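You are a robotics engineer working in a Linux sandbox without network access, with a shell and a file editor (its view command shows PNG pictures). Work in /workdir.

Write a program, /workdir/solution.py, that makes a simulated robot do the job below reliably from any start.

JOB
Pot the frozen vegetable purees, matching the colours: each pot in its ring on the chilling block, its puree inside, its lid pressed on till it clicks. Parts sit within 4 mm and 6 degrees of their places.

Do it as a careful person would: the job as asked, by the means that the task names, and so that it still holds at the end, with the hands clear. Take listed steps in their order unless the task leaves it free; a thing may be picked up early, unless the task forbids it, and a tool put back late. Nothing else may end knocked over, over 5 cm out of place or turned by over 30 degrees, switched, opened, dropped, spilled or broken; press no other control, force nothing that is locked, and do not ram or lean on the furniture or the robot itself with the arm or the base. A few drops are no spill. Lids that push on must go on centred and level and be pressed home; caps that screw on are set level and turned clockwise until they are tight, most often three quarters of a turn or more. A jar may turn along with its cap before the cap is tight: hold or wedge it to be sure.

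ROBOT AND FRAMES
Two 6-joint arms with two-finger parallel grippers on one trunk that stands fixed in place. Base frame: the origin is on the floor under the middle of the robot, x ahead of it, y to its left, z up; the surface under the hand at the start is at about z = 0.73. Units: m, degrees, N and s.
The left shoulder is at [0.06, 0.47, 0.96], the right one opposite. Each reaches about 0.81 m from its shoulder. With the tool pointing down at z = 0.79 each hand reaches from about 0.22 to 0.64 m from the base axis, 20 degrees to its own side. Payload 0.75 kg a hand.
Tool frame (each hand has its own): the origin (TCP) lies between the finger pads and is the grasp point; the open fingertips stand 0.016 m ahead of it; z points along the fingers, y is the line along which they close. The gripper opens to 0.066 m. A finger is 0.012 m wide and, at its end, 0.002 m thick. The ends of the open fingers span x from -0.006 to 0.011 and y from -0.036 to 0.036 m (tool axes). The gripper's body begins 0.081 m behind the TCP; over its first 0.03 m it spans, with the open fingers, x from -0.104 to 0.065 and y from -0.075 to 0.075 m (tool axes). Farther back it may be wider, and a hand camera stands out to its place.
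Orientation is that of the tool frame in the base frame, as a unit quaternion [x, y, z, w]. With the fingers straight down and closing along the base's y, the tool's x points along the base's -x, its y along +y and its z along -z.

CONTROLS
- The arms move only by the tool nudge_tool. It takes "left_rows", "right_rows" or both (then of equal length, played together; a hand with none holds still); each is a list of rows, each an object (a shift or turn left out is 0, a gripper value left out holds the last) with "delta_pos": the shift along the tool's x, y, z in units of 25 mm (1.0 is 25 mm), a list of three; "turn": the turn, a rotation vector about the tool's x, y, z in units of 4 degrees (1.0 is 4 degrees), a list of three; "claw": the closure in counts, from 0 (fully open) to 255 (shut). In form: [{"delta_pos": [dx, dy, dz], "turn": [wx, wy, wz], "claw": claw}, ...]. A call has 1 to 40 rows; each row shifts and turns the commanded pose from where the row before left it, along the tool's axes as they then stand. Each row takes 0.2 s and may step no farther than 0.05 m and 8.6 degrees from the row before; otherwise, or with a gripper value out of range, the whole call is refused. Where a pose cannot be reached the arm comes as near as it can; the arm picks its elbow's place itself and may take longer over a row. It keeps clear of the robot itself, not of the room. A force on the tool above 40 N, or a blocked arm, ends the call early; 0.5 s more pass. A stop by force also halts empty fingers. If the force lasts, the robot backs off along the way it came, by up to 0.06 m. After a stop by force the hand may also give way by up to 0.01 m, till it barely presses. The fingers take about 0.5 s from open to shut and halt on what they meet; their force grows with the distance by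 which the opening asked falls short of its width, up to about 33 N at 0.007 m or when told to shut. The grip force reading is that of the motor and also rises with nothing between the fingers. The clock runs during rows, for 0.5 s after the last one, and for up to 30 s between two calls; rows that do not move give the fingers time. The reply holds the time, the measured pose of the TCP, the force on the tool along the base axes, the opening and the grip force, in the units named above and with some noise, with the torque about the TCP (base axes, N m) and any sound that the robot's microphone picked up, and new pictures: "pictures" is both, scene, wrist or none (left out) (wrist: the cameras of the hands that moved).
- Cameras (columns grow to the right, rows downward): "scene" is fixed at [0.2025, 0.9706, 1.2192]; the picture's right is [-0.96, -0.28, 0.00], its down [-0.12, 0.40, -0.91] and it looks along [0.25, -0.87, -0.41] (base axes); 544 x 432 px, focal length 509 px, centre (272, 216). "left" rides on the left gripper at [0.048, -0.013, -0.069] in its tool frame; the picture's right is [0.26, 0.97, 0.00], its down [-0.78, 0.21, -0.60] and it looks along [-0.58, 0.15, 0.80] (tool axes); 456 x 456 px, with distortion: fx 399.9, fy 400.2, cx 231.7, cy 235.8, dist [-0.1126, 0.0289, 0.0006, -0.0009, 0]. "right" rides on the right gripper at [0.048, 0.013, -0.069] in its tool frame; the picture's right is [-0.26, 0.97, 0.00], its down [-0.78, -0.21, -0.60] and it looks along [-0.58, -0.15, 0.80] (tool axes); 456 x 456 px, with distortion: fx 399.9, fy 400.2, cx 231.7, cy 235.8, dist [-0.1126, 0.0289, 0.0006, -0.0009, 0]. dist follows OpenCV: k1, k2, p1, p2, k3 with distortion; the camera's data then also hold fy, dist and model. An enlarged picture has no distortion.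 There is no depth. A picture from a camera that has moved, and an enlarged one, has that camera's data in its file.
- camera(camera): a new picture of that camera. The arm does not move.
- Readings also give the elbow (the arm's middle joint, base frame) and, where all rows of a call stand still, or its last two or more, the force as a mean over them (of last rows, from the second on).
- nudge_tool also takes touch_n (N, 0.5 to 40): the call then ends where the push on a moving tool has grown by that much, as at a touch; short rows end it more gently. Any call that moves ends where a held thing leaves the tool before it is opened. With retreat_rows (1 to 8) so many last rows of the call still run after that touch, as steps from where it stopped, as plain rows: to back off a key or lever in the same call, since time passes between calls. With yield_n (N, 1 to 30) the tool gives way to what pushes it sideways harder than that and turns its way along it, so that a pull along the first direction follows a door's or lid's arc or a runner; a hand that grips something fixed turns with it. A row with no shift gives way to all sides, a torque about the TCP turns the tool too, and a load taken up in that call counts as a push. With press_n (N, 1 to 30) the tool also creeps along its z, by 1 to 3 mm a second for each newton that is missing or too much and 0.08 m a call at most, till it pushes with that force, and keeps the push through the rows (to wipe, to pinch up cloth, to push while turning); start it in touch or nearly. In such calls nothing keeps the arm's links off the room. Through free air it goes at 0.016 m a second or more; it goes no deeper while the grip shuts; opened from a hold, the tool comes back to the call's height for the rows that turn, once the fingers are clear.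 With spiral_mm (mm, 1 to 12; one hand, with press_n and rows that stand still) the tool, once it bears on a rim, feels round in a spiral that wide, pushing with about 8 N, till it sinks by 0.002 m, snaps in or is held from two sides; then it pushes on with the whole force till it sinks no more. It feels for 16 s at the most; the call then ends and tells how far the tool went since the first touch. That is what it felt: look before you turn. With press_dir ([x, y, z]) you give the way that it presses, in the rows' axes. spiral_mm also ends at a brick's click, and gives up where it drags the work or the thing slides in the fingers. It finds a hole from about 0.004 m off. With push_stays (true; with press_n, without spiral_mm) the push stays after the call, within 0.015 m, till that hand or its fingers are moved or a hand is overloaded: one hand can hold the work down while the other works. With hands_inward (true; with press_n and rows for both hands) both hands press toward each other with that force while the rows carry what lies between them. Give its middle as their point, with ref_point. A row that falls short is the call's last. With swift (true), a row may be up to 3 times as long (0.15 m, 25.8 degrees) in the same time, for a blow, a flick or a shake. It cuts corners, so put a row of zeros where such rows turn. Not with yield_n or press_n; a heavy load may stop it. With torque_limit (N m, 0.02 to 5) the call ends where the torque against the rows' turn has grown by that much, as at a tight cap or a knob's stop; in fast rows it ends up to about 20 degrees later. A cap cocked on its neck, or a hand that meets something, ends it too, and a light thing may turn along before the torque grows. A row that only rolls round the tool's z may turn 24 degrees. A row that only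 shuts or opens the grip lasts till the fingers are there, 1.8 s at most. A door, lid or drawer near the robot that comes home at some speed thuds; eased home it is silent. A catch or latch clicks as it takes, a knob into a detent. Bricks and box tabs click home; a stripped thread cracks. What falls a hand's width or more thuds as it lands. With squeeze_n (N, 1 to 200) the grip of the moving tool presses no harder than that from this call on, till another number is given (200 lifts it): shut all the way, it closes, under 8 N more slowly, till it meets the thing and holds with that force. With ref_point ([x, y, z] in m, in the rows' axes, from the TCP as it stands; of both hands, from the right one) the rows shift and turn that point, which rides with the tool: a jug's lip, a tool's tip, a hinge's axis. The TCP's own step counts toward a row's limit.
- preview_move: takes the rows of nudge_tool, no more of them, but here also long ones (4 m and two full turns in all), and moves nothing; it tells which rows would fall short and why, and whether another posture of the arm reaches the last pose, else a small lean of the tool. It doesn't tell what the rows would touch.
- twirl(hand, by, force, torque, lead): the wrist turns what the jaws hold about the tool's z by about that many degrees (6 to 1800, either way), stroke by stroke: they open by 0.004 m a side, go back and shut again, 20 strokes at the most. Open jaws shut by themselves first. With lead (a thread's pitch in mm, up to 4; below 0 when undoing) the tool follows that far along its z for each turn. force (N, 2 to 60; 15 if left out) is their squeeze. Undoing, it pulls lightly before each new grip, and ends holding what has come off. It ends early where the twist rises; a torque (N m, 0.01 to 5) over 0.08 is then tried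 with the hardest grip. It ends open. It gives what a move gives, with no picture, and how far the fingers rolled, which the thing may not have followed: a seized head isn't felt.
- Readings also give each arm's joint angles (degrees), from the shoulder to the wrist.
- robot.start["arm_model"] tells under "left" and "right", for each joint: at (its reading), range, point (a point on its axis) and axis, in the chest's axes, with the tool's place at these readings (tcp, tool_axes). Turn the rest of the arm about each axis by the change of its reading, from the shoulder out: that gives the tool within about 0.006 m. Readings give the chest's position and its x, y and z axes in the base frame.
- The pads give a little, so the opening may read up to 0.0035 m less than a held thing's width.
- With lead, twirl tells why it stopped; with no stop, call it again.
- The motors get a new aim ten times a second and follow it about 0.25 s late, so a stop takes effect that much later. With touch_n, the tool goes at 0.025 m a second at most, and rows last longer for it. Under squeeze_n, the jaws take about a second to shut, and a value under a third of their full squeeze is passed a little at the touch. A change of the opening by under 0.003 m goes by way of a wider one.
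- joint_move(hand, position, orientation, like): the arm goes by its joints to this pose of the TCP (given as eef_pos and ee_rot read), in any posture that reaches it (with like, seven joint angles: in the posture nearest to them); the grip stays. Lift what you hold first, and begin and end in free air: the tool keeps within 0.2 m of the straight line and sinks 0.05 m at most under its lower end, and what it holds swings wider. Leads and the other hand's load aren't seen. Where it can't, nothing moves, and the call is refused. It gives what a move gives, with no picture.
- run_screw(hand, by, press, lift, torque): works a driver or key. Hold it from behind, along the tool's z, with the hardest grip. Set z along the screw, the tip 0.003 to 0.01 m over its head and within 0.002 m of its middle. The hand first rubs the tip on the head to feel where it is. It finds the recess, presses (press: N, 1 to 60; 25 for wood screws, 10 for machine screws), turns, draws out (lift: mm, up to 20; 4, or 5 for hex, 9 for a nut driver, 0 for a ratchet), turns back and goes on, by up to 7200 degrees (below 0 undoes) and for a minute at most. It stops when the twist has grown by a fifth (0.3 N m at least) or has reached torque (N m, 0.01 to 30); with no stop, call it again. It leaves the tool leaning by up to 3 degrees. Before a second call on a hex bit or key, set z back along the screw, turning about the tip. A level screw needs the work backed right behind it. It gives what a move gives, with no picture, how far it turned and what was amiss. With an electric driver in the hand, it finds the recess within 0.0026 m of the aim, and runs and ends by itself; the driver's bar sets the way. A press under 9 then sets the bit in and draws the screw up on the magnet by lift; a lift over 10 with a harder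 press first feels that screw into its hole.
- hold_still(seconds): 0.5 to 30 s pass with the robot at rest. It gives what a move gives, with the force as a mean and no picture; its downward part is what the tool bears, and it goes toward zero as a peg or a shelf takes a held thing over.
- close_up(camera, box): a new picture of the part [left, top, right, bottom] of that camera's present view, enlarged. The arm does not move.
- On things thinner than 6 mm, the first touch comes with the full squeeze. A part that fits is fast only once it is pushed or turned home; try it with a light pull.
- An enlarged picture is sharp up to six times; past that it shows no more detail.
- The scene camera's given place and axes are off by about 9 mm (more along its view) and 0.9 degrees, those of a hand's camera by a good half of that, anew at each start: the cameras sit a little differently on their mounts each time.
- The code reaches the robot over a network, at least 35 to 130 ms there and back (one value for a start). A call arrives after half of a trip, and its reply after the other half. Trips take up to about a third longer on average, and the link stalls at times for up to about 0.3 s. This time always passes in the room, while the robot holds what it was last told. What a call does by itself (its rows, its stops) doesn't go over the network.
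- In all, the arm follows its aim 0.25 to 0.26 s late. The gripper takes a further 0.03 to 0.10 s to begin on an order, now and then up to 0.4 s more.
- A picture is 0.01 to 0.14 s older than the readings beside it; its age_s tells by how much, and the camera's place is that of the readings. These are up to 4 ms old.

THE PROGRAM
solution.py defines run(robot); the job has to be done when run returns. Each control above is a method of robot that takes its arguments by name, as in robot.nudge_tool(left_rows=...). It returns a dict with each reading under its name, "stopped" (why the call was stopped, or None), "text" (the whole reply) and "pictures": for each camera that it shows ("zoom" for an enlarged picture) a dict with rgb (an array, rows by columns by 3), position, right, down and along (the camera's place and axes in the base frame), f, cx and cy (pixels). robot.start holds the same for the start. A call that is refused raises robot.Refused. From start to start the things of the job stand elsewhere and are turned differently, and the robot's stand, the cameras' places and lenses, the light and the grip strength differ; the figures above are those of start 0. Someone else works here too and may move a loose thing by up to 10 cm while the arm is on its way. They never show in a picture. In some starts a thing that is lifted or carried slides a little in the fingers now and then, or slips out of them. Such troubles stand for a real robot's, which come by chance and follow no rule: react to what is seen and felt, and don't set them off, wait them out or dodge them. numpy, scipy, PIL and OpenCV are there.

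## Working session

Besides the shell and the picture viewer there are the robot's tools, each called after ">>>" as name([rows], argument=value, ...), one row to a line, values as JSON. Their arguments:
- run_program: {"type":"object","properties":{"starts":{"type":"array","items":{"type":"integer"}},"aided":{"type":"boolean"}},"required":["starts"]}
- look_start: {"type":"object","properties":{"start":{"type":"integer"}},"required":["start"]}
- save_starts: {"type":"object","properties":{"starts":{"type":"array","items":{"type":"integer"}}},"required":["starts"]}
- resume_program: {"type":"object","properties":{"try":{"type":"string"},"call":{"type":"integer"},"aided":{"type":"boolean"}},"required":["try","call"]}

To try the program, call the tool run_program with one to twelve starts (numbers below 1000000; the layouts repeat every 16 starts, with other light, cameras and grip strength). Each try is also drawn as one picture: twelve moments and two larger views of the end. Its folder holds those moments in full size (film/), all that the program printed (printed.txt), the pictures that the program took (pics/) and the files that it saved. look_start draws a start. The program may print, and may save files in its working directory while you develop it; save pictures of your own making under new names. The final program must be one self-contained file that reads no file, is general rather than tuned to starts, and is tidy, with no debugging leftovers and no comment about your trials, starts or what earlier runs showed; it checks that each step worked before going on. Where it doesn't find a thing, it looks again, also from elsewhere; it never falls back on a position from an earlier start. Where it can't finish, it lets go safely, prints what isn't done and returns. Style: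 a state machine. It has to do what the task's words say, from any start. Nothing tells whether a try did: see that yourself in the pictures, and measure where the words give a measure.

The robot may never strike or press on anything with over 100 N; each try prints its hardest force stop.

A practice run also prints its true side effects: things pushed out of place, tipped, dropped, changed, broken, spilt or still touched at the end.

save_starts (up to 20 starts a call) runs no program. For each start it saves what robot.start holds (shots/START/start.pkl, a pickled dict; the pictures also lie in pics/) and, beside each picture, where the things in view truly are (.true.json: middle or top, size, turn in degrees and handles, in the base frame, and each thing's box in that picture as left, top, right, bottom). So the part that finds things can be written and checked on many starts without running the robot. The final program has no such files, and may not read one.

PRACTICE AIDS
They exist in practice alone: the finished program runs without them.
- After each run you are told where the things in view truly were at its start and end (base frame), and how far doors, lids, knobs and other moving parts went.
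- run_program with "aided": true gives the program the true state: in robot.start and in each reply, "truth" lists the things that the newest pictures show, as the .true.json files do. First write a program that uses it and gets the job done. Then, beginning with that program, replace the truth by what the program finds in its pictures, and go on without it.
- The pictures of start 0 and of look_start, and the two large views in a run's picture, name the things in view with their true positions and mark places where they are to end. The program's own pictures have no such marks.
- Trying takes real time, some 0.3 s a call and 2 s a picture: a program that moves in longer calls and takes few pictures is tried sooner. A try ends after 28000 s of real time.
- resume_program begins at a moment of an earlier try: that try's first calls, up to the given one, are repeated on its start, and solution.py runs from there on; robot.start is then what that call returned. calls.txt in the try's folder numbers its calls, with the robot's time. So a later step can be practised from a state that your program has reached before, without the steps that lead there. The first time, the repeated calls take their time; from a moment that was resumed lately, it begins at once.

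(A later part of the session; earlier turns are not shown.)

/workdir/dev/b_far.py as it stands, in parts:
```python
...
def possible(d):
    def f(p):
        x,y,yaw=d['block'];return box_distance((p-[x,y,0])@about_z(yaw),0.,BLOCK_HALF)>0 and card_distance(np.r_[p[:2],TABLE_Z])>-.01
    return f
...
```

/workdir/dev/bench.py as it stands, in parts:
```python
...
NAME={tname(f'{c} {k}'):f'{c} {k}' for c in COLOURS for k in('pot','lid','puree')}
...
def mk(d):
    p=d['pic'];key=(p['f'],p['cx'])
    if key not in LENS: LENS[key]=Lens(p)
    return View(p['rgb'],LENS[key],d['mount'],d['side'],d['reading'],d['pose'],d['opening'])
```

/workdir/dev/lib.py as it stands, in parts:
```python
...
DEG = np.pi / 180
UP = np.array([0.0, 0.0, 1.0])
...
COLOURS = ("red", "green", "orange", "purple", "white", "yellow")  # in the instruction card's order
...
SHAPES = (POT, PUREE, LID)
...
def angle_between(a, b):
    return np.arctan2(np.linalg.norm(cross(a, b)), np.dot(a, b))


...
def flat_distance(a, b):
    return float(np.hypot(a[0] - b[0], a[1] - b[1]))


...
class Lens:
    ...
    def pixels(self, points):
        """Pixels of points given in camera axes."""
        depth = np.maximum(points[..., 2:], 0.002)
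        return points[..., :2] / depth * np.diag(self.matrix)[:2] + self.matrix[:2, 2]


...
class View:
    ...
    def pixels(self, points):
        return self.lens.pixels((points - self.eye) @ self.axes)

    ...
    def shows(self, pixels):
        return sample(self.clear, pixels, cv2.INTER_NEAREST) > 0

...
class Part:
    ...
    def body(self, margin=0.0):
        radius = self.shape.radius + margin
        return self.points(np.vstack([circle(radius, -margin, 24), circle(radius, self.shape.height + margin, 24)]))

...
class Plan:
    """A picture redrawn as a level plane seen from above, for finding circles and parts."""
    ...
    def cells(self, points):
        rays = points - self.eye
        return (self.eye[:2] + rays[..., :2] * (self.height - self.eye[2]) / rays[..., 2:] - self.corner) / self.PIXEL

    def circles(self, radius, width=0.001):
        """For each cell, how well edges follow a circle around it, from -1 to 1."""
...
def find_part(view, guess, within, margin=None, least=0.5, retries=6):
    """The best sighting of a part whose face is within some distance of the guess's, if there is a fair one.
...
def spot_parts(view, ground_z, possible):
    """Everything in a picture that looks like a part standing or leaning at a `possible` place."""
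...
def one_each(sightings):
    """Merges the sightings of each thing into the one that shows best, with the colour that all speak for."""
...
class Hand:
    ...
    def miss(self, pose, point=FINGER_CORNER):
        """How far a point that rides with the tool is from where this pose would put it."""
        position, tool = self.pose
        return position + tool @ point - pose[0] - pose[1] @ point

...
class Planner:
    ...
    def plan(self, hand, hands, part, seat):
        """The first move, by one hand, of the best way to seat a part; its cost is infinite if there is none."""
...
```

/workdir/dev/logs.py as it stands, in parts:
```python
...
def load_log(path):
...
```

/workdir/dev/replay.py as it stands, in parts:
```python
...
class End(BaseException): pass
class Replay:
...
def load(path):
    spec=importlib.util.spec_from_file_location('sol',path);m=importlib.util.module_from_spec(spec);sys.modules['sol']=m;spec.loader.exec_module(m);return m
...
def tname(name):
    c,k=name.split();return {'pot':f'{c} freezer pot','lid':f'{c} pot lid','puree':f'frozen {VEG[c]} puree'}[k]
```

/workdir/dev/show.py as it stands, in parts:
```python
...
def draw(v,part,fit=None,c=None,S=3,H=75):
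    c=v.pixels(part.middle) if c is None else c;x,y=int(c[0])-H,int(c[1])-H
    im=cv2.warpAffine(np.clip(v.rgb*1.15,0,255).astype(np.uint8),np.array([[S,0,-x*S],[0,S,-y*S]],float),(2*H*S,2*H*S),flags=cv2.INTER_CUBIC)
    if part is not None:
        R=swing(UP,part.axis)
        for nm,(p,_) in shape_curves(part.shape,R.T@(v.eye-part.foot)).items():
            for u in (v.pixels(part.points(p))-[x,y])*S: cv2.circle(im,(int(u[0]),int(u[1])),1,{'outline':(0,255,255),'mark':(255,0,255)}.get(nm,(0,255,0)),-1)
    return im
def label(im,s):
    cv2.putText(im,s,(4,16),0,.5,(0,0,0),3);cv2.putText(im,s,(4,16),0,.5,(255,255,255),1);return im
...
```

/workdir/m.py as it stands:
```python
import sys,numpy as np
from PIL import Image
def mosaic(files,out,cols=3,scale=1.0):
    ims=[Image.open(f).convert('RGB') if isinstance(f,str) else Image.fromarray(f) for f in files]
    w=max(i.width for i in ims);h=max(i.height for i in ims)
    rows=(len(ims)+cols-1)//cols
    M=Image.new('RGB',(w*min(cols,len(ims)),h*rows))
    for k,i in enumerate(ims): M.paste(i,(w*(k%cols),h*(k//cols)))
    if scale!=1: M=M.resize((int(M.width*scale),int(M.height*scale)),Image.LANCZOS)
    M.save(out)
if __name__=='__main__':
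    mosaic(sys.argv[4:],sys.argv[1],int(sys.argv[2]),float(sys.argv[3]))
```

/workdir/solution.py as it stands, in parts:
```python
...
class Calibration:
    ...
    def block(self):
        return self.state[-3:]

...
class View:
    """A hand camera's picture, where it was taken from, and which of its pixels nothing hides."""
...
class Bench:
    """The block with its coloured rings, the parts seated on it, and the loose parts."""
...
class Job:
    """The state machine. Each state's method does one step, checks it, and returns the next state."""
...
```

```bash
cd /workdir; ls -la views | head -40; ls dev; cat dev/bench.py dev/b_far.py; cat dev/rec.py; cat build.sh; df -h /workdir | tail -1
```

```text
total 1576704
drwxr-xr-x  2 agent agent      4096 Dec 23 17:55 .
drwxr-xr-x 14 agent agent      4096 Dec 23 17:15 ..
-rw-r--r--  1 agent agent 102878544 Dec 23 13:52 016_start0.pkl
-rw-r--r--  1 agent agent 104133075 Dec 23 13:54 016_start10.pkl
-rw-r--r--  1 agent agent  84686261 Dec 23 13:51 016_start11.pkl
-rw-r--r--  1 agent agent  85941233 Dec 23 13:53 016_start13.pkl
-rw-r--r--  1 agent agent  98487573 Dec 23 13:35 016_start5.pkl
-rw-r--r--  1 agent agent 100997175 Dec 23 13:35 016_start9.pkl
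-rw-r--r--  1 agent agent  42751526 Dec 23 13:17 aim_016_start0.pkl
-rw-r--r--  1 agent agent  40808393 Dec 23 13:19 aim_016_start10.pkl
-rw-r--r--  1 agent agent  38864806 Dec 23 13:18 aim_016_start11.pkl
-rw-r--r--  1 agent agent  40805085 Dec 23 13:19 aim_016_start13.pkl
-rw-r--r--  1 agent agent  40808383 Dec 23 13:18 aim_016_start5.pkl
-rw-r--r--  1 agent agent  40160621 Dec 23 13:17 aim_016_start9.pkl
-rw-r--r--  1 agent agent  15574531 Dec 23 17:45 conf_016_start0.pkl
-rw-r--r--  1 agent agent  11032961 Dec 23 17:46 conf_016_start1.pkl
-rw-r--r--  1 agent agent  12979247 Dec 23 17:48 conf_016_start10.pkl
-rw-r--r--  1 agent agent  13627536 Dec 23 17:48 conf_016_start11.pkl
-rw-r--r--  1 agent agent  14276040 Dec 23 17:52 conf_016_start12.pkl
-rw-r--r--  1 agent agent  14275418 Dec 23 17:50 conf_016_start13.pkl
-rw-r--r--  1 agent agent  14277851 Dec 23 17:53 conf_016_start14.pkl
-rw-r--r--  1 agent agent  12329979 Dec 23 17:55 conf_016_start2.pkl
-rw-r--r--  1 agent agent 269866481 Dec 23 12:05 far.pkl
-rw-r--r--  1 agent agent 240401741 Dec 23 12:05 held.pkl
-rw-r--r--  1 agent agent  83473082 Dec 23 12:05 hover.pkl
-rw-r--r--  1 agent agent  91004630 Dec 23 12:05 seat.pkl
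__pycache__
aimset.py
b_far.py
b_held.py
bench.py
blk.py
cal1.pkl
cal2.pkl
cal3.pkl
cal4.pkl
cal5.pkl
cal6.pkl
cal7.pkl
cal8.pkl
check.py
conf_dump.py
cover.py
d_aim.py
dump.py
dyn.py
dyn2.py
dyn3.py
ed.py
emod.py
exp.py
fing.py
fric.py
hand.py
kin.py
lib.py
logs.py
mkset.py
mounts.pkl
off.py
ov.py
pics.py
pnp.py
poses0.pkl
r_aim.py
r_aim2.py
r_aim3.py
r_belief.py
r_block.py
r_drop.py
r_end.py
r_far.py
r_lid.py
r_pdrop.py
r_seat.py
r_slip.py
r_spiral.py
r_spot.py
r_track.py
r_trials.py
r_u.py
rec.py
replay.py
rows.pkl
show.py
snap.py
sol011.py
stiff.py
t_aim.py
t_bad.py
t_blk.py
t_cam.py
t_card.py
t_conf.py
t_conf2.py
t_conf3.py
t_conf4.py
t_conf5.py
t_conf6.py
t_far.py
t_feat.py
t_floor.py
t_hand.py
t_hand2.py
t_lid.py
t_map.py
t_off.py
t_parts.py
t_plan.py
t_plan2.py
t_polar.py
t_press.py
t_pu.py
t_pu2.py
t_pu3.py
t_pu4.py
t_rd.py
t_rep.py
t_ring.py
t_roll.py
t_rule.py
t_shape.py
t_surv.py
t_wall.py
x0.pkl
x_dyn.py
x_grasp.py
x_jit.py
x_lid.py
x_press.py
x_prev.py
x_roll.py
x_survey.py
import sys,pickle,numpy as np
sys.path.insert(0,'/workdir/dev');sys.path.insert(0,'/workdir')
from lib import *
from replay import VEG,tname
np.set_printoptions(precision=1,suppress=True,linewidth=200)
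NAME={tname(f'{c} {k}'):f'{c} {k}' for c in COLOURS for k in('pot','lid','puree')}
LENS={}
def views(run): return pickle.load(open(f'/workdir/views/{run}.pkl','rb'))
def mk(d):
    p=d['pic'];key=(p['f'],p['cx'])
    if key not in LENS: LENS[key]=Lens(p)
    return View(p['rgb'],LENS[key],d['mount'],d['side'],d['reading'],d['pose'],d['opening'])
"""classification benchmark: b_far.py part nparts ; keeps every sighting"""
from bench import *
import time
def possible(d):
    def f(p):
        x,y,yaw=d['block'];return box_distance((p-[x,y,0])@about_z(yaw),0.,BLOCK_HALF)>0 and card_distance(np.r_[p[:2],TABLE_Z])>-.01
    return f
if __name__=='__main__':
    k,n=int(sys.argv[1]),int(sys.argv[2]);F=pickle.load(open('../views/far.pkl','rb'))
    F=[d for j,d in enumerate(F) if 'approach' in d['why'] or j%4==0][k::n];rows=[];t0=time.time()
    for d in F:
        v=mk(d);ok=possible(d);S=spot_parts(v,.7345,ok)
        T={nm:dict(t) for nm,t in d['all'].items() if nm in NAME.values() and ok(np.array(t['centre'])) and t['centre'][2]<.77}
        for nm,t in T.items():
            sh={s.name:s for s in SHAPES}[nm.split()[1]];t['vis']=v.shows(v.pixels(np.array(t['centre'])+circle(sh.radius,sh.height/2))).mean()
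        rows.append(dict(run=d['run'],i=d['i'],work=d['name'],now=d['now'],T=T,S=S))
    pickle.dump(rows,open(f'/tmp/far{k}.pkl','wb'));print(len(F),'views %.0f s'%(time.time()-t0))
"""development only: records every call of a try"""
import pickle, traceback, time, glob, os
class Rec:
    def __init__(s,robot):
        s._r=robot;s.start=robot.start;s.Refused=robot.Refused;s.n=-1;s.file=open('log.pkl','wb');s.add('start',{},robot.start)
    def add(s,*e): s.n+=1;pickle.dump(e,s.file);s.file.flush()
    def __getattr__(s,name):
        f=getattr(s._r,name)
        def g(**k):
            try: r=f(**k)
            except s.Refused as e: s.add(name,k,str(e));raise
            s.add(name,k,r);return r
        return g
def plain(job):
    P=lambda p:(p.shape.name,p.middle,p.axis,p.colour);b=job.bench
    return dict(cal=(job.calibration.state,job.calibration.spread),rings=b.rings,last_seen=dict(b.last_seen),
        seated={k:P(p) for k,p in b.seated.items()},loose={k:P(p) for k,p in b.loose.items()},hand=job.hand and job.hand.side,
        hands={h.side:(h.mount,h.command,h.band_shift.copy(),{k:v for k,v in h.reply.items() if k not in('pictures','truth')}) for h in job.hands})
def restore(robot):
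    """the Job as it was at the moment from which this try is resumed"""
    for f in sorted(glob.glob('/workdir/snaps/*.pkl'),reverse=True):
        run=os.path.basename(f)[:-4]
        for n,(t,pos,d) in pickle.load(open(f,'rb')).items():
            if abs(t-robot.start['time'])<2.5 and np.allclose(pos,np.r_[robot.start['left_eef_pos'],robot.start['right_eef_pos']],atol=0.0015): break
        else: continue
        break
    else: raise SystemExit('no snapshot at %r'%({k:robot.start.get(k) for k in ('time','left_eef_pos','right_eef_pos')},))
    note('resumed',run,n);now=robot.start;robot.start=d['start'];job=Job(robot);robot.start=now
    S={s.name:s for s in SHAPES};P=lambda p:Part(S[p[0]],*p[1:]);b=job.bench
    job.calibration.state,job.calibration.spread=d['cal'];b.rings,b.last_seen=d['rings'],d['last_seen']
    b.seated={k:P(p) for k,p in d['seated'].items()};b.loose={k:P(p) for k,p in d['loose'].items()}
    for h in job.hands:
        h.mount,h.command,h.band_shift,h.reply=d['hands'][h.side]
        if h.side==d['hand']: job.hand=h
    job.survey=lambda:State.CHOOSE
    return job
def keep(job,store,n,start):
    reply=max((h.reply for h in job.hands),key=lambda r:r['time'])
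    store[n]=(reply['time'],np.r_[reply['left_eef_pos'],reply['right_eef_pos']],dict(plain(job),start=start))
def recorded(fn):
    def run(robot):
        import builtins
        r=Rec(robot);REC[:]=[r];t=time.time();pr=builtins.print
        builtins.print=lambda *a,**k:note("!!!",*a)
        store={};choose=Job.choose;name=os.path.basename(os.getcwd());start=[robot.start]
        def kept(job):
            keep(job,store,r.n,start[0]);pickle.dump(store,open('/workdir/snaps/%s.pkl'%name,'wb'));return choose(job)
        if robot.start['time']<1: Job.choose=kept
        try: fn(r) if robot.start['time']<1 else restore(r).run()
        except Exception: note('!!! crash',traceback.format_exc());raise
        finally:
            builtins.print=pr
            print(([l for l in open('notes.txt') if '!!!' in l] or [''])[-1].strip(),'| real %.0f s, cpu %.0f s, calls %d'%(time.time()-t,time.process_time(),r.n))
    return run
def note(*a):
    f=lambda x:(np.array2string(x,precision=3 if np.abs(x).max(initial=0)<1 else 1,suppress_small=True,max_line_width=200).replace('\n','') if isinstance(x,np.ndarray) else '%.2f'%x if isinstance(x,float) else str(x))
    open('notes.txt','a').write('[%d] '%REC[0].n+' '.join(map(f,a))+'\n')
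REC=[]
#!/bin/bash
# build.sh            -> final file;  build.sh dev [extra.py] -> with recording (and another run())
cd /workdir; cat src/[a-z]_*.py > dev/lib.py
cp dev/lib.py solution.py; echo "def note(*a): pass" >> dev/lib.py
if [ "$1" = dev ]; then
  [ -n "$2" ] && cat "$2" >> solution.py
  cat dev/rec.py | sed 1d >> solution.py; echo "run = recorded(run)" >> solution.py
fi
python3 -m py_compile solution.py
/dev/vda        252G   14G   68G  17% /
```

```bash
cd /workdir; cat dev/mkset.py dev/t_surv.py dev/logs.py dev/ed.py; ls runs | tr '\n' ' '; ls snaps; ls shots
```

```text
from bench import *
from collections import Counter
out=[]
for run in('014_start0','014_start4','014_start7','014_start8'):
    M=views(run);A={};keys=list(M)
    for n,i in enumerate(keys):
        d=M[i]
        for t in d['truth']: A[NAME.get(t['name'],t['name'])]=t
        now={NAME.get(t['name'],t['name']) for t in d['truth']}
        d['all']=dict(A);d['now']=now;d['run']=run;d['i']=i
    first={}
    for i in keys:
        for k,t in M[i]['all'].items(): first.setdefault(k,t)
    for i in keys:
        for k,t in first.items(): M[i]['all'].setdefault(k,t)
    print(run,Counter(d['why'] for d in M.values()),len(first))
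    for d in M.values():
        d['pic']={k:v for k,v in d['pic'].items()};out.append(d)
pickle.dump([d for d in out if d['why'].startswith(('observe/approach','observe/search')) or d['name']=='survey'][::1],open('../views/far.pkl','wb'))
pickle.dump([d for d in out if 'check_hold' in d['why']],open('../views/held.pkl','wb'))
pickle.dump([d for d in out if d['why'].startswith('grasp')],open('../views/hover.pkl','wb'))
pickle.dump([d for d in out if 'look_at_seat' in d['why']],open('../views/seat.pkl','wb'))
from t_blk import *
for s in range(1,9):
    o=Off(f'/workdir/runs/008_start{s}/log.pkl');o.locate();b=Bench(o.cal);t=time.time()
    ok=[k for k in list(range(8))[::-1]+list(range(8,16))[::-1] if b.find_block(o.view(k))]
    V=[o.view(k) for k in range(len(o.pics))];b.read_rings([V[k] for k in ok]);t1=time.time()
    seen=b.update(V);T=true_parts(o,s)
    print(s,ok,len(seen),'%.1f %.1f'%(t1-t,time.time()-t1),[(c[0],tuple(np.sign(r[:2]).astype(int).tolist())) for c,r in b.rings.items()])
    for p in T:
        g=b.loose.get(p.name)
        if g is None or flat_distance(g.middle,p.middle)>.015: print('    ',p.name,p.middle,p.t,g and ((g.middle-p.middle)*1000,round(g.tilt/DEG)))
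    print('    missing',[name_of(sh,c) for sh in SHAPES for c in COLOURS if name_of(sh,c) not in seen])
import pickle
def load_log(path):
    out=[]
    with open(path,'rb') as f:
        while True:
            try: e=pickle.load(f)
            except (EOFError,pickle.UnpicklingError): return out
            if isinstance(e,list): return e
            out.append(e)
def sub(path, old, new):
    path='/workdir/src/'+path if '/' not in path else path
    s=open(path).read()
    assert s.count(old)==1, (path, old, s.count(old))
    open(path,'w').write(s.replace(old,new))
def between(path, a, b, new):
    path='/workdir/src/'+path if '/' not in path else path
    s=open(path).read()
    i=s.index(a); j=s.index(b,i) if b else len(s)
    open(path,'w').write(s[:i]+new+s[j:])
A,B,C,D,E,F,G='a_base.py b_view.py c_scene.py d_hand.py e_bench.py f_plan.py g_job.py'.split()
002_start1 003_start0 004_start0 005_start2 005_start4 005_start8 006_start0 007_start0 008_start1 008_start2 008_start3 008_start4 008_start5 008_start6 008_start7 008_start8 009_start8 010_start8 011_start4 012_start4 013_start4 013_start8 014_start0 014_start4 014_start7 014_start8 015_start8 016_start0 016_start1 016_start10 016_start11 016_start12 016_start13 016_start14 016_start2 016_start3 016_start5 016_start6 016_start9 017_start13 017_start14 017_start4 017_start7 018_start16 018_start17 018_start18 018_start19 018_start20 018_start21 018_start22 018_start23 018_start24 018_start25 018_start26 018_start31 019_start20 020_start36 020_start37 020_start38 020_start39 020_start40 020_start41 020_start42 020_start43 020_start44 020_start45 020_start46 020_start47 021_start43 022_start43 023_start48 023_start49 023_start50 023_start51 023_start52 023_start53 023_start54 023_start55 023_start60 023_start61 023_start62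 023_start63 014_start7.pkl
014_start8.pkl
016_start0.pkl
016_start1.pkl
016_start10.pkl
016_start11.pkl
016_start12.pkl
016_start13.pkl
016_start14.pkl
016_start2.pkl
016_start3.pkl
016_start5.pkl
016_start6.pkl
016_start9.pkl
017_start13.pkl
017_start14.pkl
017_start4.pkl
017_start7.pkl
018_start16.pkl
018_start17.pkl
018_start18.pkl
018_start19.pkl
018_start20.pkl
018_start21.pkl
018_start22.pkl
018_start23.pkl
018_start24.pkl
018_start25.pkl
018_start26.pkl
018_start31.pkl
020_start36.pkl
020_start37.pkl
020_start38.pkl
020_start39.pkl
020_start40.pkl
020_start41.pkl
020_start42.pkl
020_start43.pkl
020_start44.pkl
020_start45.pkl
020_start46.pkl
020_start47.pkl
023_start48.pkl
023_start49.pkl
023_start50.pkl
023_start51.pkl
023_start52.pkl
023_start53.pkl
023_start54.pkl
023_start55.pkl
023_start60.pkl
023_start61.pkl
023_start62.pkl
023_start63.pkl
0
1
10
11
12
13
14
15
2
3
4
5
6
7
8
9
```

```bash
cd /workdir; cat > dev/surv_dump.py <<'E'
"""surv_dump.py RUN.. -> views/surv_RUN.pkl : the survey's views with their final poses"""
from replay import *
import json,glob
for run in sys.argv[1:]:
    log=load_log(f'/workdir/runs/{run}/log.pkl');m=load(f'/workdir/runs/{run}/solution.py');m.note=lambda *a:None;m.print=lambda *a:None
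    r=Replay(log);job=m.Job(r);V=m.View.__init__
    def init(s,rgb,*a,**k): V(s,rgb,*a,**k);s.raw=rgb
    m.View.__init__=init
    def upd(self,views):
        T={}
        for n,k,x in log[:r.i]:
            for t in x.get('truth',[]): T.setdefault(t['name'],t)
        out=dict(run=run,block=self.calibration.block.copy(),T=T,views=[dict(pic=dict(log[0][2]['pictures'][v.side],rgb=v.raw),mount=v.mount,side=v.side,reading=v.reading,pose=v.pose,opening=v.opening) for v in views])
        pickle.dump(out,open(f'/workdir/views/surv_{run}.pkl','wb'));print(run,len(views),len(T),flush=True);raise End()
    m.Bench.update=upd
    try: job.run()
    except End: pass
E
rm views/aim_* views/016_start*.pkl
(python3 dev/surv_dump.py $(ls runs | grep -E '^(016|018)') > /tmp/a.txt 2>&1 &) ; time python3 dev/surv_dump.py $(ls runs | grep -E '^(020|023)'); cat /tmp/a.txt; ls shots/1 shots/1/pics; python3 -c "
import json,glob
for s in range(16):
    T={}
    for f in glob.glob(f'/workdir/shots/{s}/**/*.true.json',recursive=True):
        j=json.load(open(f)); j=j if isinstance(j,list) else j.get('things',j)
        for t in j: T[t['name']]=t
    print(s,len(T))
print(T.keys())
"
```

```text
020_start36 20 16
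020_start37 20 16
020_start38 20 16
020_start39 20 18
020_start40 20 16
020_start41 20 16
020_start42 20 16
020_start43 20 17
020_start44 20 16
020_start45 20 17
020_start46 20 16
020_start47 20 16
023_start48 20 16
023_start49 20 16
023_start50 20 16
023_start51 20 16
023_start52 20 16
023_start53 20 16
023_start54 20 16
023_start55 20 17
023_start60 20 16
023_start61 20 16
023_start62 20 16
023_start63 20 16
016_start0 20 16
016_start1 20 16
016_start10 20 19
016_start11 20 16
016_start12 20 18
016_start13 20 16
016_start14 20 16
016_start2 20 16
016_start3 20 17
016_start5 20 16
016_start6 20 16
016_start9 20 16
018_start16 20 17
018_start17 20 16
018_start18 20 17
018_start19 20 16
018_start20 20 17
018_start21 20 16
018_start22 20 16
018_start23 20 19
018_start24 20 16
018_start25 20 16
018_start26 20 17
018_start31 20 18
shots/1:
pics
start.pkl

shots/1/pics:
000_left.json
000_left.png
000_left.true.json
000_right.json
000_right.png
000_right.true.json
000_scene.json
000_scene.png
000_scene.true.json
0 16
1 16
2 16
3 16
4 16
5 16
6 16
7 16
8 16
9 16
10 16
11 16
12 16
13 16
14 16
15 16
dict_keys(['chilling block', 'orange freezer pot', 'frozen carrot puree', 'green freezer pot', 'frozen pea puree', 'red freezer pot', 'frozen tomato puree', 'yellow freezer pot', 'frozen pumpkin puree', 'white freezer pot', 'purple freezer pot', 'frozen beetroot puree', 'orange pot lid', 'green pot lid', 'red pot lid', 'yellow pot lid'])
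real	1m54.849s
user	1m44.025s
sys	0m3.298s
```

```bash
cd /workdir; cat > dev/b_surv.py <<'E'
"""b_surv.py k n : survey benchmark"""
from bench import *
import glob,time
from b_far import possible
k,n=int(sys.argv[1]),int(sys.argv[2]);rows=[];t0=time.time()
SH={s.name:s for s in SHAPES}
for f in sorted(glob.glob('/workdir/views/surv_*.pkl'))[k::n]:
    R=pickle.load(open(f,'rb'));ok=possible(R)
    T={NAME[nm]:t for nm,t in R['T'].items() if nm in NAME}
    for j,d in enumerate(R['views']):
        v=mk(d);S=spot_parts(v,.7345,ok);plan=Plan(v,.7645);TT={}
        for nm,t in T.items():
            sh=SH[nm.split()[1]];c=np.array(t['centre']);vis=v.shows(v.pixels(Part(sh,c).body())).mean()
            if vis<.5: continue
            cell=plan.cells(c+UP*sh.height/2).round().astype(int)
            if cell.min()<15 or cell.max()>len(plan.field)-15: pk=-1
            else:
                pk=max(plan.circles(s2.radius*(v.eye[2]-plan.height)/(v.eye[2]-.7345-s2.height),.0012)[cell[0]-14:cell[0]+15,cell[1]-14:cell[1]+15].max() for s2 in SHAPES) if 0 else 0
            TT[nm]=dict(t,vis=vis,pk=pk)
        rows.append(dict(run=R['run'],j=j,T=TT,S=S,all=T))
pickle.dump(rows,open(f'/tmp/surv{k}.pkl','wb'));print(len(rows),'views %.0f s'%(time.time()-t0))
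E
./build.sh dev; cd dev; export OMP_NUM_THREADS=1; (python3 b_surv.py 0 2 & python3 b_surv.py 1 2; wait)
```

```text
480 views 412 s
480 views 421 s
```

```bash
cd /workdir/dev; cat > e_surv.py <<'E'
from bench import *
from collections import Counter
rows=sum((pickle.load(open(f'/tmp/surv{k}.pkl','rb')) for k in (0,1)),[])
tot=Counter();hit=Counter();per=defaultdict(lambda:[0,0]);miss=[];wrong=[]
for r in rows:
    things=one_each(r['S'])
    for nm,t in r['T'].items():
        s=[s for s in things if flat_distance(s.part.middle,t['centre'])<.025]
        good=bool(s) and s[0].part.shape.name==nm.split()[1] and COLOURS[s[0].costs.argmin()]==nm.split()[0]
        per[r['run'],nm][1]+=good
        if s and not good: wrong.append((r['run'],r['j'],nm,round(t['vis'],2),s[0].part.shape.name,COLOURS[s[0].costs.argmin()],round(s[0].quality,2)))
        if t['vis']>.97:
            tot[nm]+=1;hit[nm]+=good;per[r['run'],nm][0]+=1
            if not good: miss.append((r['run'],r['j'],nm))
for nm in sorted(tot,key=lambda n:n.split()[::-1]): print(nm,tot[nm],'%.2f'%(hit[nm]/tot[nm]))
print('never',[(k,v) for k,v in per.items() if v[1]==0]);print('once',sum(v[1]==1 for v in per.values()),len(per))
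print(len(wrong),wrong[:40])
pickle.dump(miss,open('/tmp/miss.pkl','wb'))
E
python3 e_surv.py
```

```text
green lid 114 0.92
orange lid 116 0.95
purple lid 10 0.90
red lid 124 0.94
white lid 14 1.00
yellow lid 29 0.86
green pot 97 0.98
orange pot 111 1.00
purple pot 91 0.91
red pot 106 0.99
white pot 100 0.99
yellow pot 98 0.99
green puree 118 0.89
orange puree 124 0.87
purple puree 154 0.84
red puree 114 0.82
white puree 134 0.99
yellow puree 128 0.84
never [(('016_start10', 'green puree'), [2, 0]), (('016_start12', 'purple puree'), [1, 0]), (('018_start22', 'orange puree'), [1, 0]), (('018_start24', 'red puree'), [2, 0]), (('023_start50', 'orange lid'), [0, 0]), (('016_start13', 'orange lid'), [2, 0]), (('016_start9', 'yellow puree'), [1, 0]), (('018_start17', 'purple puree'), [1, 0]), (('020_start39', 'orange lid'), [2, 0]), (('020_start41', 'yellow puree'), [1, 0]), (('023_start49', 'purple puree'), [1, 0])]
once 62 740
47 [('016_start0', 14, 'purple puree', np.float64(1.0), 'puree', 'white', 0.91), ('016_start0', 17, 'purple puree', np.float64(1.0), 'puree', 'white', 0.92), ('016_start10', 16, 'green lid', np.float64(1.0), 'pot', 'green', 0.6), ('016_start10', 16, 'yellow lid', np.float64(1.0), 'pot', 'yellow', 0.63), ('016_start12', 16, 'yellow lid', np.float64(1.0), 'puree', 'yellow', 0.88), ('016_start14', 16, 'green lid', np.float64(1.0), 'pot', 'green', 0.56), ('016_start14', 16, 'red lid', np.float64(0.94), 'pot', 'red', 0.63), ('016_start3', 16, 'red lid', np.float64(1.0), 'pot', 'red', 0.68), ('016_start6', 14, 'red lid', np.float64(1.0), 'pot', 'red', 0.59), ('018_start20', 0, 'red puree', np.float64(1.0), 'lid', 'red', 0.63), ('018_start20', 1, 'purple pot', np.float64(0.83), 'lid', 'purple', 0.58), ('018_start20', 5, 'green puree', np.float64(1.0), 'pot',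 'green', 0.62), ('018_start20', 15, 'yellow pot', np.float64(0.62), 'lid', 'yellow', 0.64), ('018_start26', 6, 'yellow pot', np.float64(1.0), 'lid', 'yellow', 0.55), ('018_start26', 16, 'yellow lid', np.float64(1.0), 'pot', 'yellow', 0.62), ('020_start38', 0, 'white pot', np.float64(0.67), 'lid', 'white', 0.58), ('020_start38', 11, 'green lid', np.float64(1.0), 'pot', 'green', 0.62), ('020_start42', 5, 'red lid', np.float64(1.0), 'pot', 'red', 0.61), ('020_start44', 14, 'red puree', np.float64(0.96), 'puree', 'white', 0.93), ('020_start44', 16, 'green lid', np.float64(1.0), 'pot', 'green', 0.55), ('020_start46', 16, 'green lid', np.float64(1.0), 'pot', 'green', 0.66), ('023_start52', 1, 'purple pot', np.float64(0.83), 'lid', 'purple', 0.58), ('023_start52', 15, 'yellow pot', np.float64(0.67), 'lid', 'yellow', 0.66), ('023_start54', 11, 'green lid', np.float64(1.0), 'pot', 'green', 0.59), ('023_start60', 14, 'red puree', np.float64(1.0), 'puree', 'white', 0.92), ('023_start60', 17, 'red puree', np.float64(1.0), 'puree', 'white', 0.9), ('023_start62', 1, 'white pot', np.float64(1.0), 'pot', 'orange', 0.97), ('016_start13', 11, 'orange lid', np.float64(1.0), 'pot', 'orange', 0.62), ('016_start2', 0, 'yellow puree', np.float64(1.0), 'pot', 'yellow', 0.68), ('016_start5', 5, 'red lid', np.float64(1.0), 'pot', 'red', 0.56), ('016_start5', 14, 'purple puree', np.float64(1.0), 'puree', 'white', 0.9), ('016_start5', 15, 'yellow pot', np.float64(0.79), 'lid', 'yellow', 0.63), ('016_start9', 11, 'orange lid', np.float64(1.0), 'pot', 'orange', 0.68), ('018_start23', 5, 'purple lid', np.float64(1.0), 'pot', 'purple', 0.57), ('018_start23', 12, 'orange lid', np.float64(1.0), 'pot', 'orange', 0.62), ('018_start23', 13, 'yellow lid', np.float64(1.0), 'pot', 'yellow', 0.67), ('018_start25',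 16, 'orange puree', np.float64(0.56), 'pot', 'orange', 0.81), ('020_start39', 6, 'yellow puree', np.float64(1.0), 'pot', 'yellow', 0.65), ('020_start39', 6, 'white pot', np.float64(0.56), 'lid', 'white', 0.65), ('020_start39', 7, 'red pot', np.float64(0.62), 'lid', 'red', 0.78)]
```

```bash
cd /workdir/dev; cat > s_miss.py <<'E'
from bench import *
from show import draw,label
from m import mosaic
miss=pickle.load(open('/tmp/miss.pkl','rb'));print(len(miss));SH={s.name:s for s in SHAPES};ims=[];cache={}
step=max(1,len(miss)//int(sys.argv[1]))
for run,j,nm in miss[::step]:
    R=pickle.load(open(f'/workdir/views/surv_{run}.pkl','rb'));v=mk(R['views'][j]);t=R['T'][tname(nm)];sh=SH[nm.split()[1]];c=np.array(t['centre'])
    s=find_part(v,Part(sh,c),.02,margin=3,least=-1);plan=Plan(v,.7645)
    cell=plan.cells(s.part.top).round().astype(int)
    pk=-1 if cell.min()<8 or cell.max()>len(plan.field)-8 else max(plan.circles(s2.radius*(v.eye[2]-plan.height)/(v.eye[2]-.7345-s2.height),.0012)[cell[0]-8:cell[0]+9,cell[1]-8:cell[1]+9].max() for s2 in SHAPES)
    ray=c-v.eye
    print(run,j,nm,'tilt',t['tilt'],'slant %.0f pk %.2f q %.2f ev %.0f'%(angle_between(ray,-UP)/DEG,pk,s.quality,s.fit.evidence),{k:round(float(x),2) for k,x in s.fit.support.items()},(s.part.middle-c)*1000,'t%.0f'%(s.part.tilt/DEG))
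    ims.append(label(draw(v,s.part,c=v.pixels(c),S=3,H=45),'%s %d pk%.2f q%.2f'%(run[-7:],j,pk,s.quality)))
mosaic(ims[:42],'../v/a.png',7,1)
E
python3 s_miss.py 42
```

```text
136
016_start0 14 purple puree tilt 0 slant 32 pk 0.73 q 0.90 ev 39 {'outline': 0.81, 'mark': 1.0} [-5.5  2.7 -5.8] t3
016_start0 17 purple puree tilt 0 slant 27 pk 0.76 q 0.91 ev 40 {'outline': 0.82, 'mark': 1.0} [-1.3  1.7 -0.1] t0
016_start10 16 green lid tilt 0 slant 11 pk 0.97 q 0.84 ev 65 {'outline': 0.96, 'mark': 0.71} [  4.5   5.9 -10.4] t17
016_start12 16 green lid tilt 11 slant 19 pk 0.95 q 0.81 ev 68 {'outline': 1.0, 'mark': 0.62} [ 3.5 -0.3 -2.6] t8
016_start3 5 orange puree tilt 0 slant 13 pk 0.95 q 0.55 ev 34 {'outline': 1.0, 'mark': 0.09} [-0.3 -8.  -8.8] t6
016_start3 16 red lid tilt 0 slant 14 pk 0.99 q 0.98 ev 83 {'outline': 0.97, 'mark': 0.98} [-2.4 -2.3 -6.4] t8
018_start18 4 purple pot tilt 13 slant 29 pk 0.84 q 0.54 ev 65 {'outline': 0.87, 'mark': 0.67, 'floor': 0.07} [-1.3  3.2  1.3] t12
018_start20 15 purple puree tilt 0 slant 11 pk 0.92 q 0.52 ev 32 {'outline': 1.0, 'mark': 0.04} [  1.6  -5.  -14.9] t0
018_start22 5 green puree tilt 0 slant 39 pk 0.80 q 0.81 ev 42 {'outline': 0.88, 'mark': 0.74} [ 1.3 -5.4 -4.9] t8
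018_start22 11 green lid tilt 0 slant 12 pk 0.97 q 0.80 ev 53 {'outline': 0.92, 'mark': 0.67} [-2.8  1.  -9.2] t12
018_start24 3 purple pot tilt 0 slant 25 pk 0.94 q 0.65 ev 65 {'outline': 0.81, 'mark': 0.81, 'floor': 0.32} [-4.9  4.9 -0.7] t0
018_start26 6 yellow pot tilt 16 slant 9 pk 0.95 q 0.98 ev 117 {'outline': 0.99, 'mark': 1.0, 'floor': 0.97} [2.2 2.9 2. ] t16
018_start26 16 yellow lid tilt 0 slant 10 pk 0.99 q 0.93 ev 78 {'outline': 0.93, 'mark': 0.92} [ 5.7  0.9 -4.7] t9
020_start36 15 purple puree tilt 0 slant 11 pk 0.90 q 0.50 ev 32 {'outline': 1.0, 'mark': 0.0} [  1.4  -4.3 -14.3] t0
020_start38 15 purple puree tilt 0 slant 33 pk 0.88 q 0.86 ev 48 {'outline': 0.94, 'mark': 0.78} [ 3.1  7.6 -9.5] t3
020_start42 5 red lid tilt 0 slant 19 pk 0.98 q 0.89 ev 76 {'outline': 0.98, 'mark': 0.81} [ 3.5  6.  -8.7] t6
020_start44 16 green lid tilt 11 slant 20 pk 0.94 q 0.67 ev 55 {'outline': 1.0, 'mark': 0.33} [ 4.3 -0.6 -3.6] t7
023_start48 15 orange puree tilt 0 slant 8 pk 0.98 q 0.57 ev 36 {'outline': 1.0, 'mark': 0.14} [ -0.2   1.  -10. ] t0
023_start54 2 purple pot tilt 14 slant 18 pk 0.84 q 0.53 ev 44 {'outline': 0.8, 'mark': 0.56, 'floor': 0.24} [5.9 1.3 2.5] t0
023_start60 6 yellow puree tilt 0 slant 12 pk 0.95 q 0.50 ev 33 {'outline': 1.0, 'mark': 0.0} [ 4.2 -1.8 -4.5] t0
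023_start62 1 white pot tilt 17 slant 22 pk 0.88 q 0.96 ev 113 {'outline': 0.96, 'mark': 1.0, 'floor': 0.93} [ 6.  -0.8  4.1] t17
016_start1 15 orange puree tilt 0 slant 8 pk 0.95 q 0.50 ev 32 {'outline': 1.0, 'mark': 0.0} [  3.9  -4.1 -12.3] t0
016_start11 5 green lid tilt 0 slant 38 pk 0.91 q 0.62 ev 50 {'outline': 0.95, 'mark': 0.3} [ 7.  -1.   0.1] t0
016_start13 3 green pot tilt 16 slant 27 pk 0.80 q 0.49 ev 61 {'outline': 0.81, 'mark': 0.64, 'floor': 0.0} [5.6 0.3 1.9] t16
016_start13 11 orange lid tilt 0 slant 6 pk 0.99 q 0.80 ev 65 {'outline': 1.0, 'mark': 0.6} [ 2.2 -2.5 -5.1] t18
016_start2 15 orange puree tilt 0 slant 9 pk 0.97 q 0.50 ev 32 {'outline': 1.0, 'mark': 0.0} [  1.4   0.9 -12.3] t0
016_start5 1 red puree tilt 0 slant 7 pk 0.96 q 0.50 ev 34 {'outline': 1.0, 'mark': 0.0} [  8.7  -3.3 -11. ] t0
016_start5 15 yellow puree tilt 0 slant 38 pk 0.91 q 0.90 ev 52 {'outline': 0.96, 'mark': 0.85} [  7.4   9.2 -12.7] t3
016_start9 11 orange lid tilt 0 slant 9 pk 0.99 q 0.94 ev 81 {'outline': 1.0, 'mark': 0.87} [ 6.5  2.  -4.6] t10
018_start17 5 orange puree tilt 0 slant 12 pk 0.97 q 0.79 ev 42 {'outline': 0.94, 'mark': 0.65} [ 4.2  4.3 -8.8] t7
018_start19 5 orange puree tilt 0 slant 14 pk 0.94 q 0.57 ev 35 {'outline': 1.0, 'mark': 0.13} [-0.2 -7.  -6.9] t7
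018_start21 15 orange puree tilt 0 slant 6 pk 0.96 q 0.55 ev 34 {'outline': 1.0, 'mark': 0.1} [ 7.8  0.  -9.6] t0
018_start23 3 red puree tilt 0 slant 18 pk 0.95 q 0.73 ev 43 {'outline': 1.0, 'mark': 0.46} [  8.2   2.7 -12.9] t7
018_start23 6 purple puree tilt 0 slant 26 pk 0.87 q 0.66 ev 28 {'outline': 0.71, 'mark': 0.62} [ 3.1 -4.9 -2. ] t0
018_start31 2 red puree tilt 0 slant 14 pk 0.96 q 0.50 ev 35 {'outline': 1.0, 'mark': 0.0} [1.4 2.7 0.8] t10
018_start31 13 red lid tilt 0 slant 21 pk 0.96 q 0.67 ev 52 {'outline': 1.0, 'mark': 0.35} [ 5.   0.  -4.2] t0
020_start37 15 yellow puree tilt 0 slant 37 pk 0.89 q 0.89 ev 52 {'outline': 0.97, 'mark': 0.81} [ 7.4  7.4 -9.9] t2
020_start39 3 red puree tilt 0 slant 18 pk 0.95 q 0.65 ev 40 {'outline': 1.0, 'mark': 0.29} [  7.9   3.8 -14.5] t8
020_start39 13 orange lid tilt 0 slant 20 pk 0.99 q 0.87 ev 66 {'outline': 1.0, 'mark': 0.73} [ 5.2 -3.9 -5.3] t0
020_start47 2 red puree tilt 0 slant 13 pk 0.95 q 0.49 ev 30 {'outline': 0.98, 'mark': 0.0} [  4.7   1.4 -13.3] t0
023_start49 5 green puree tilt 19 slant 26 pk 0.83 q 0.76 ev 37 {'outline': 0.87, 'mark': 0.65} [ 4.3 -4.9 -8.7] t20
023_start51 5 orange puree tilt 0 slant 13 pk 0.95 q 0.57 ev 35 {'outline': 1.0, 'mark': 0.14} [-0.5 -6.7 -7.5] t6
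023_start53 15 orange puree tilt 0 slant 7 pk 0.97 q 0.52 ev 33 {'outline': 1.0, 'mark': 0.05} [  7.6  -0.1 -11. ] t0
023_start55 3 red puree tilt 0 slant 17 pk 0.95 q 0.73 ev 43 {'outline': 0.97, 'mark': 0.5} [  5.9   3.5 -12.1] t7
023_start61 3 green pot tilt 16 slant 26 pk 0.84 q 0.51 ev 65 {'outline': 0.88, 'mark': 0.64, 'floor': 0.0} [ 5.4 -1.   2. ] t16
023_start63 6 purple puree tilt 0 slant 21 pk 0.92 q 0.60 ev 31 {'outline': 0.95, 'mark': 0.24} [2.4 1.9 1.5] t15
```

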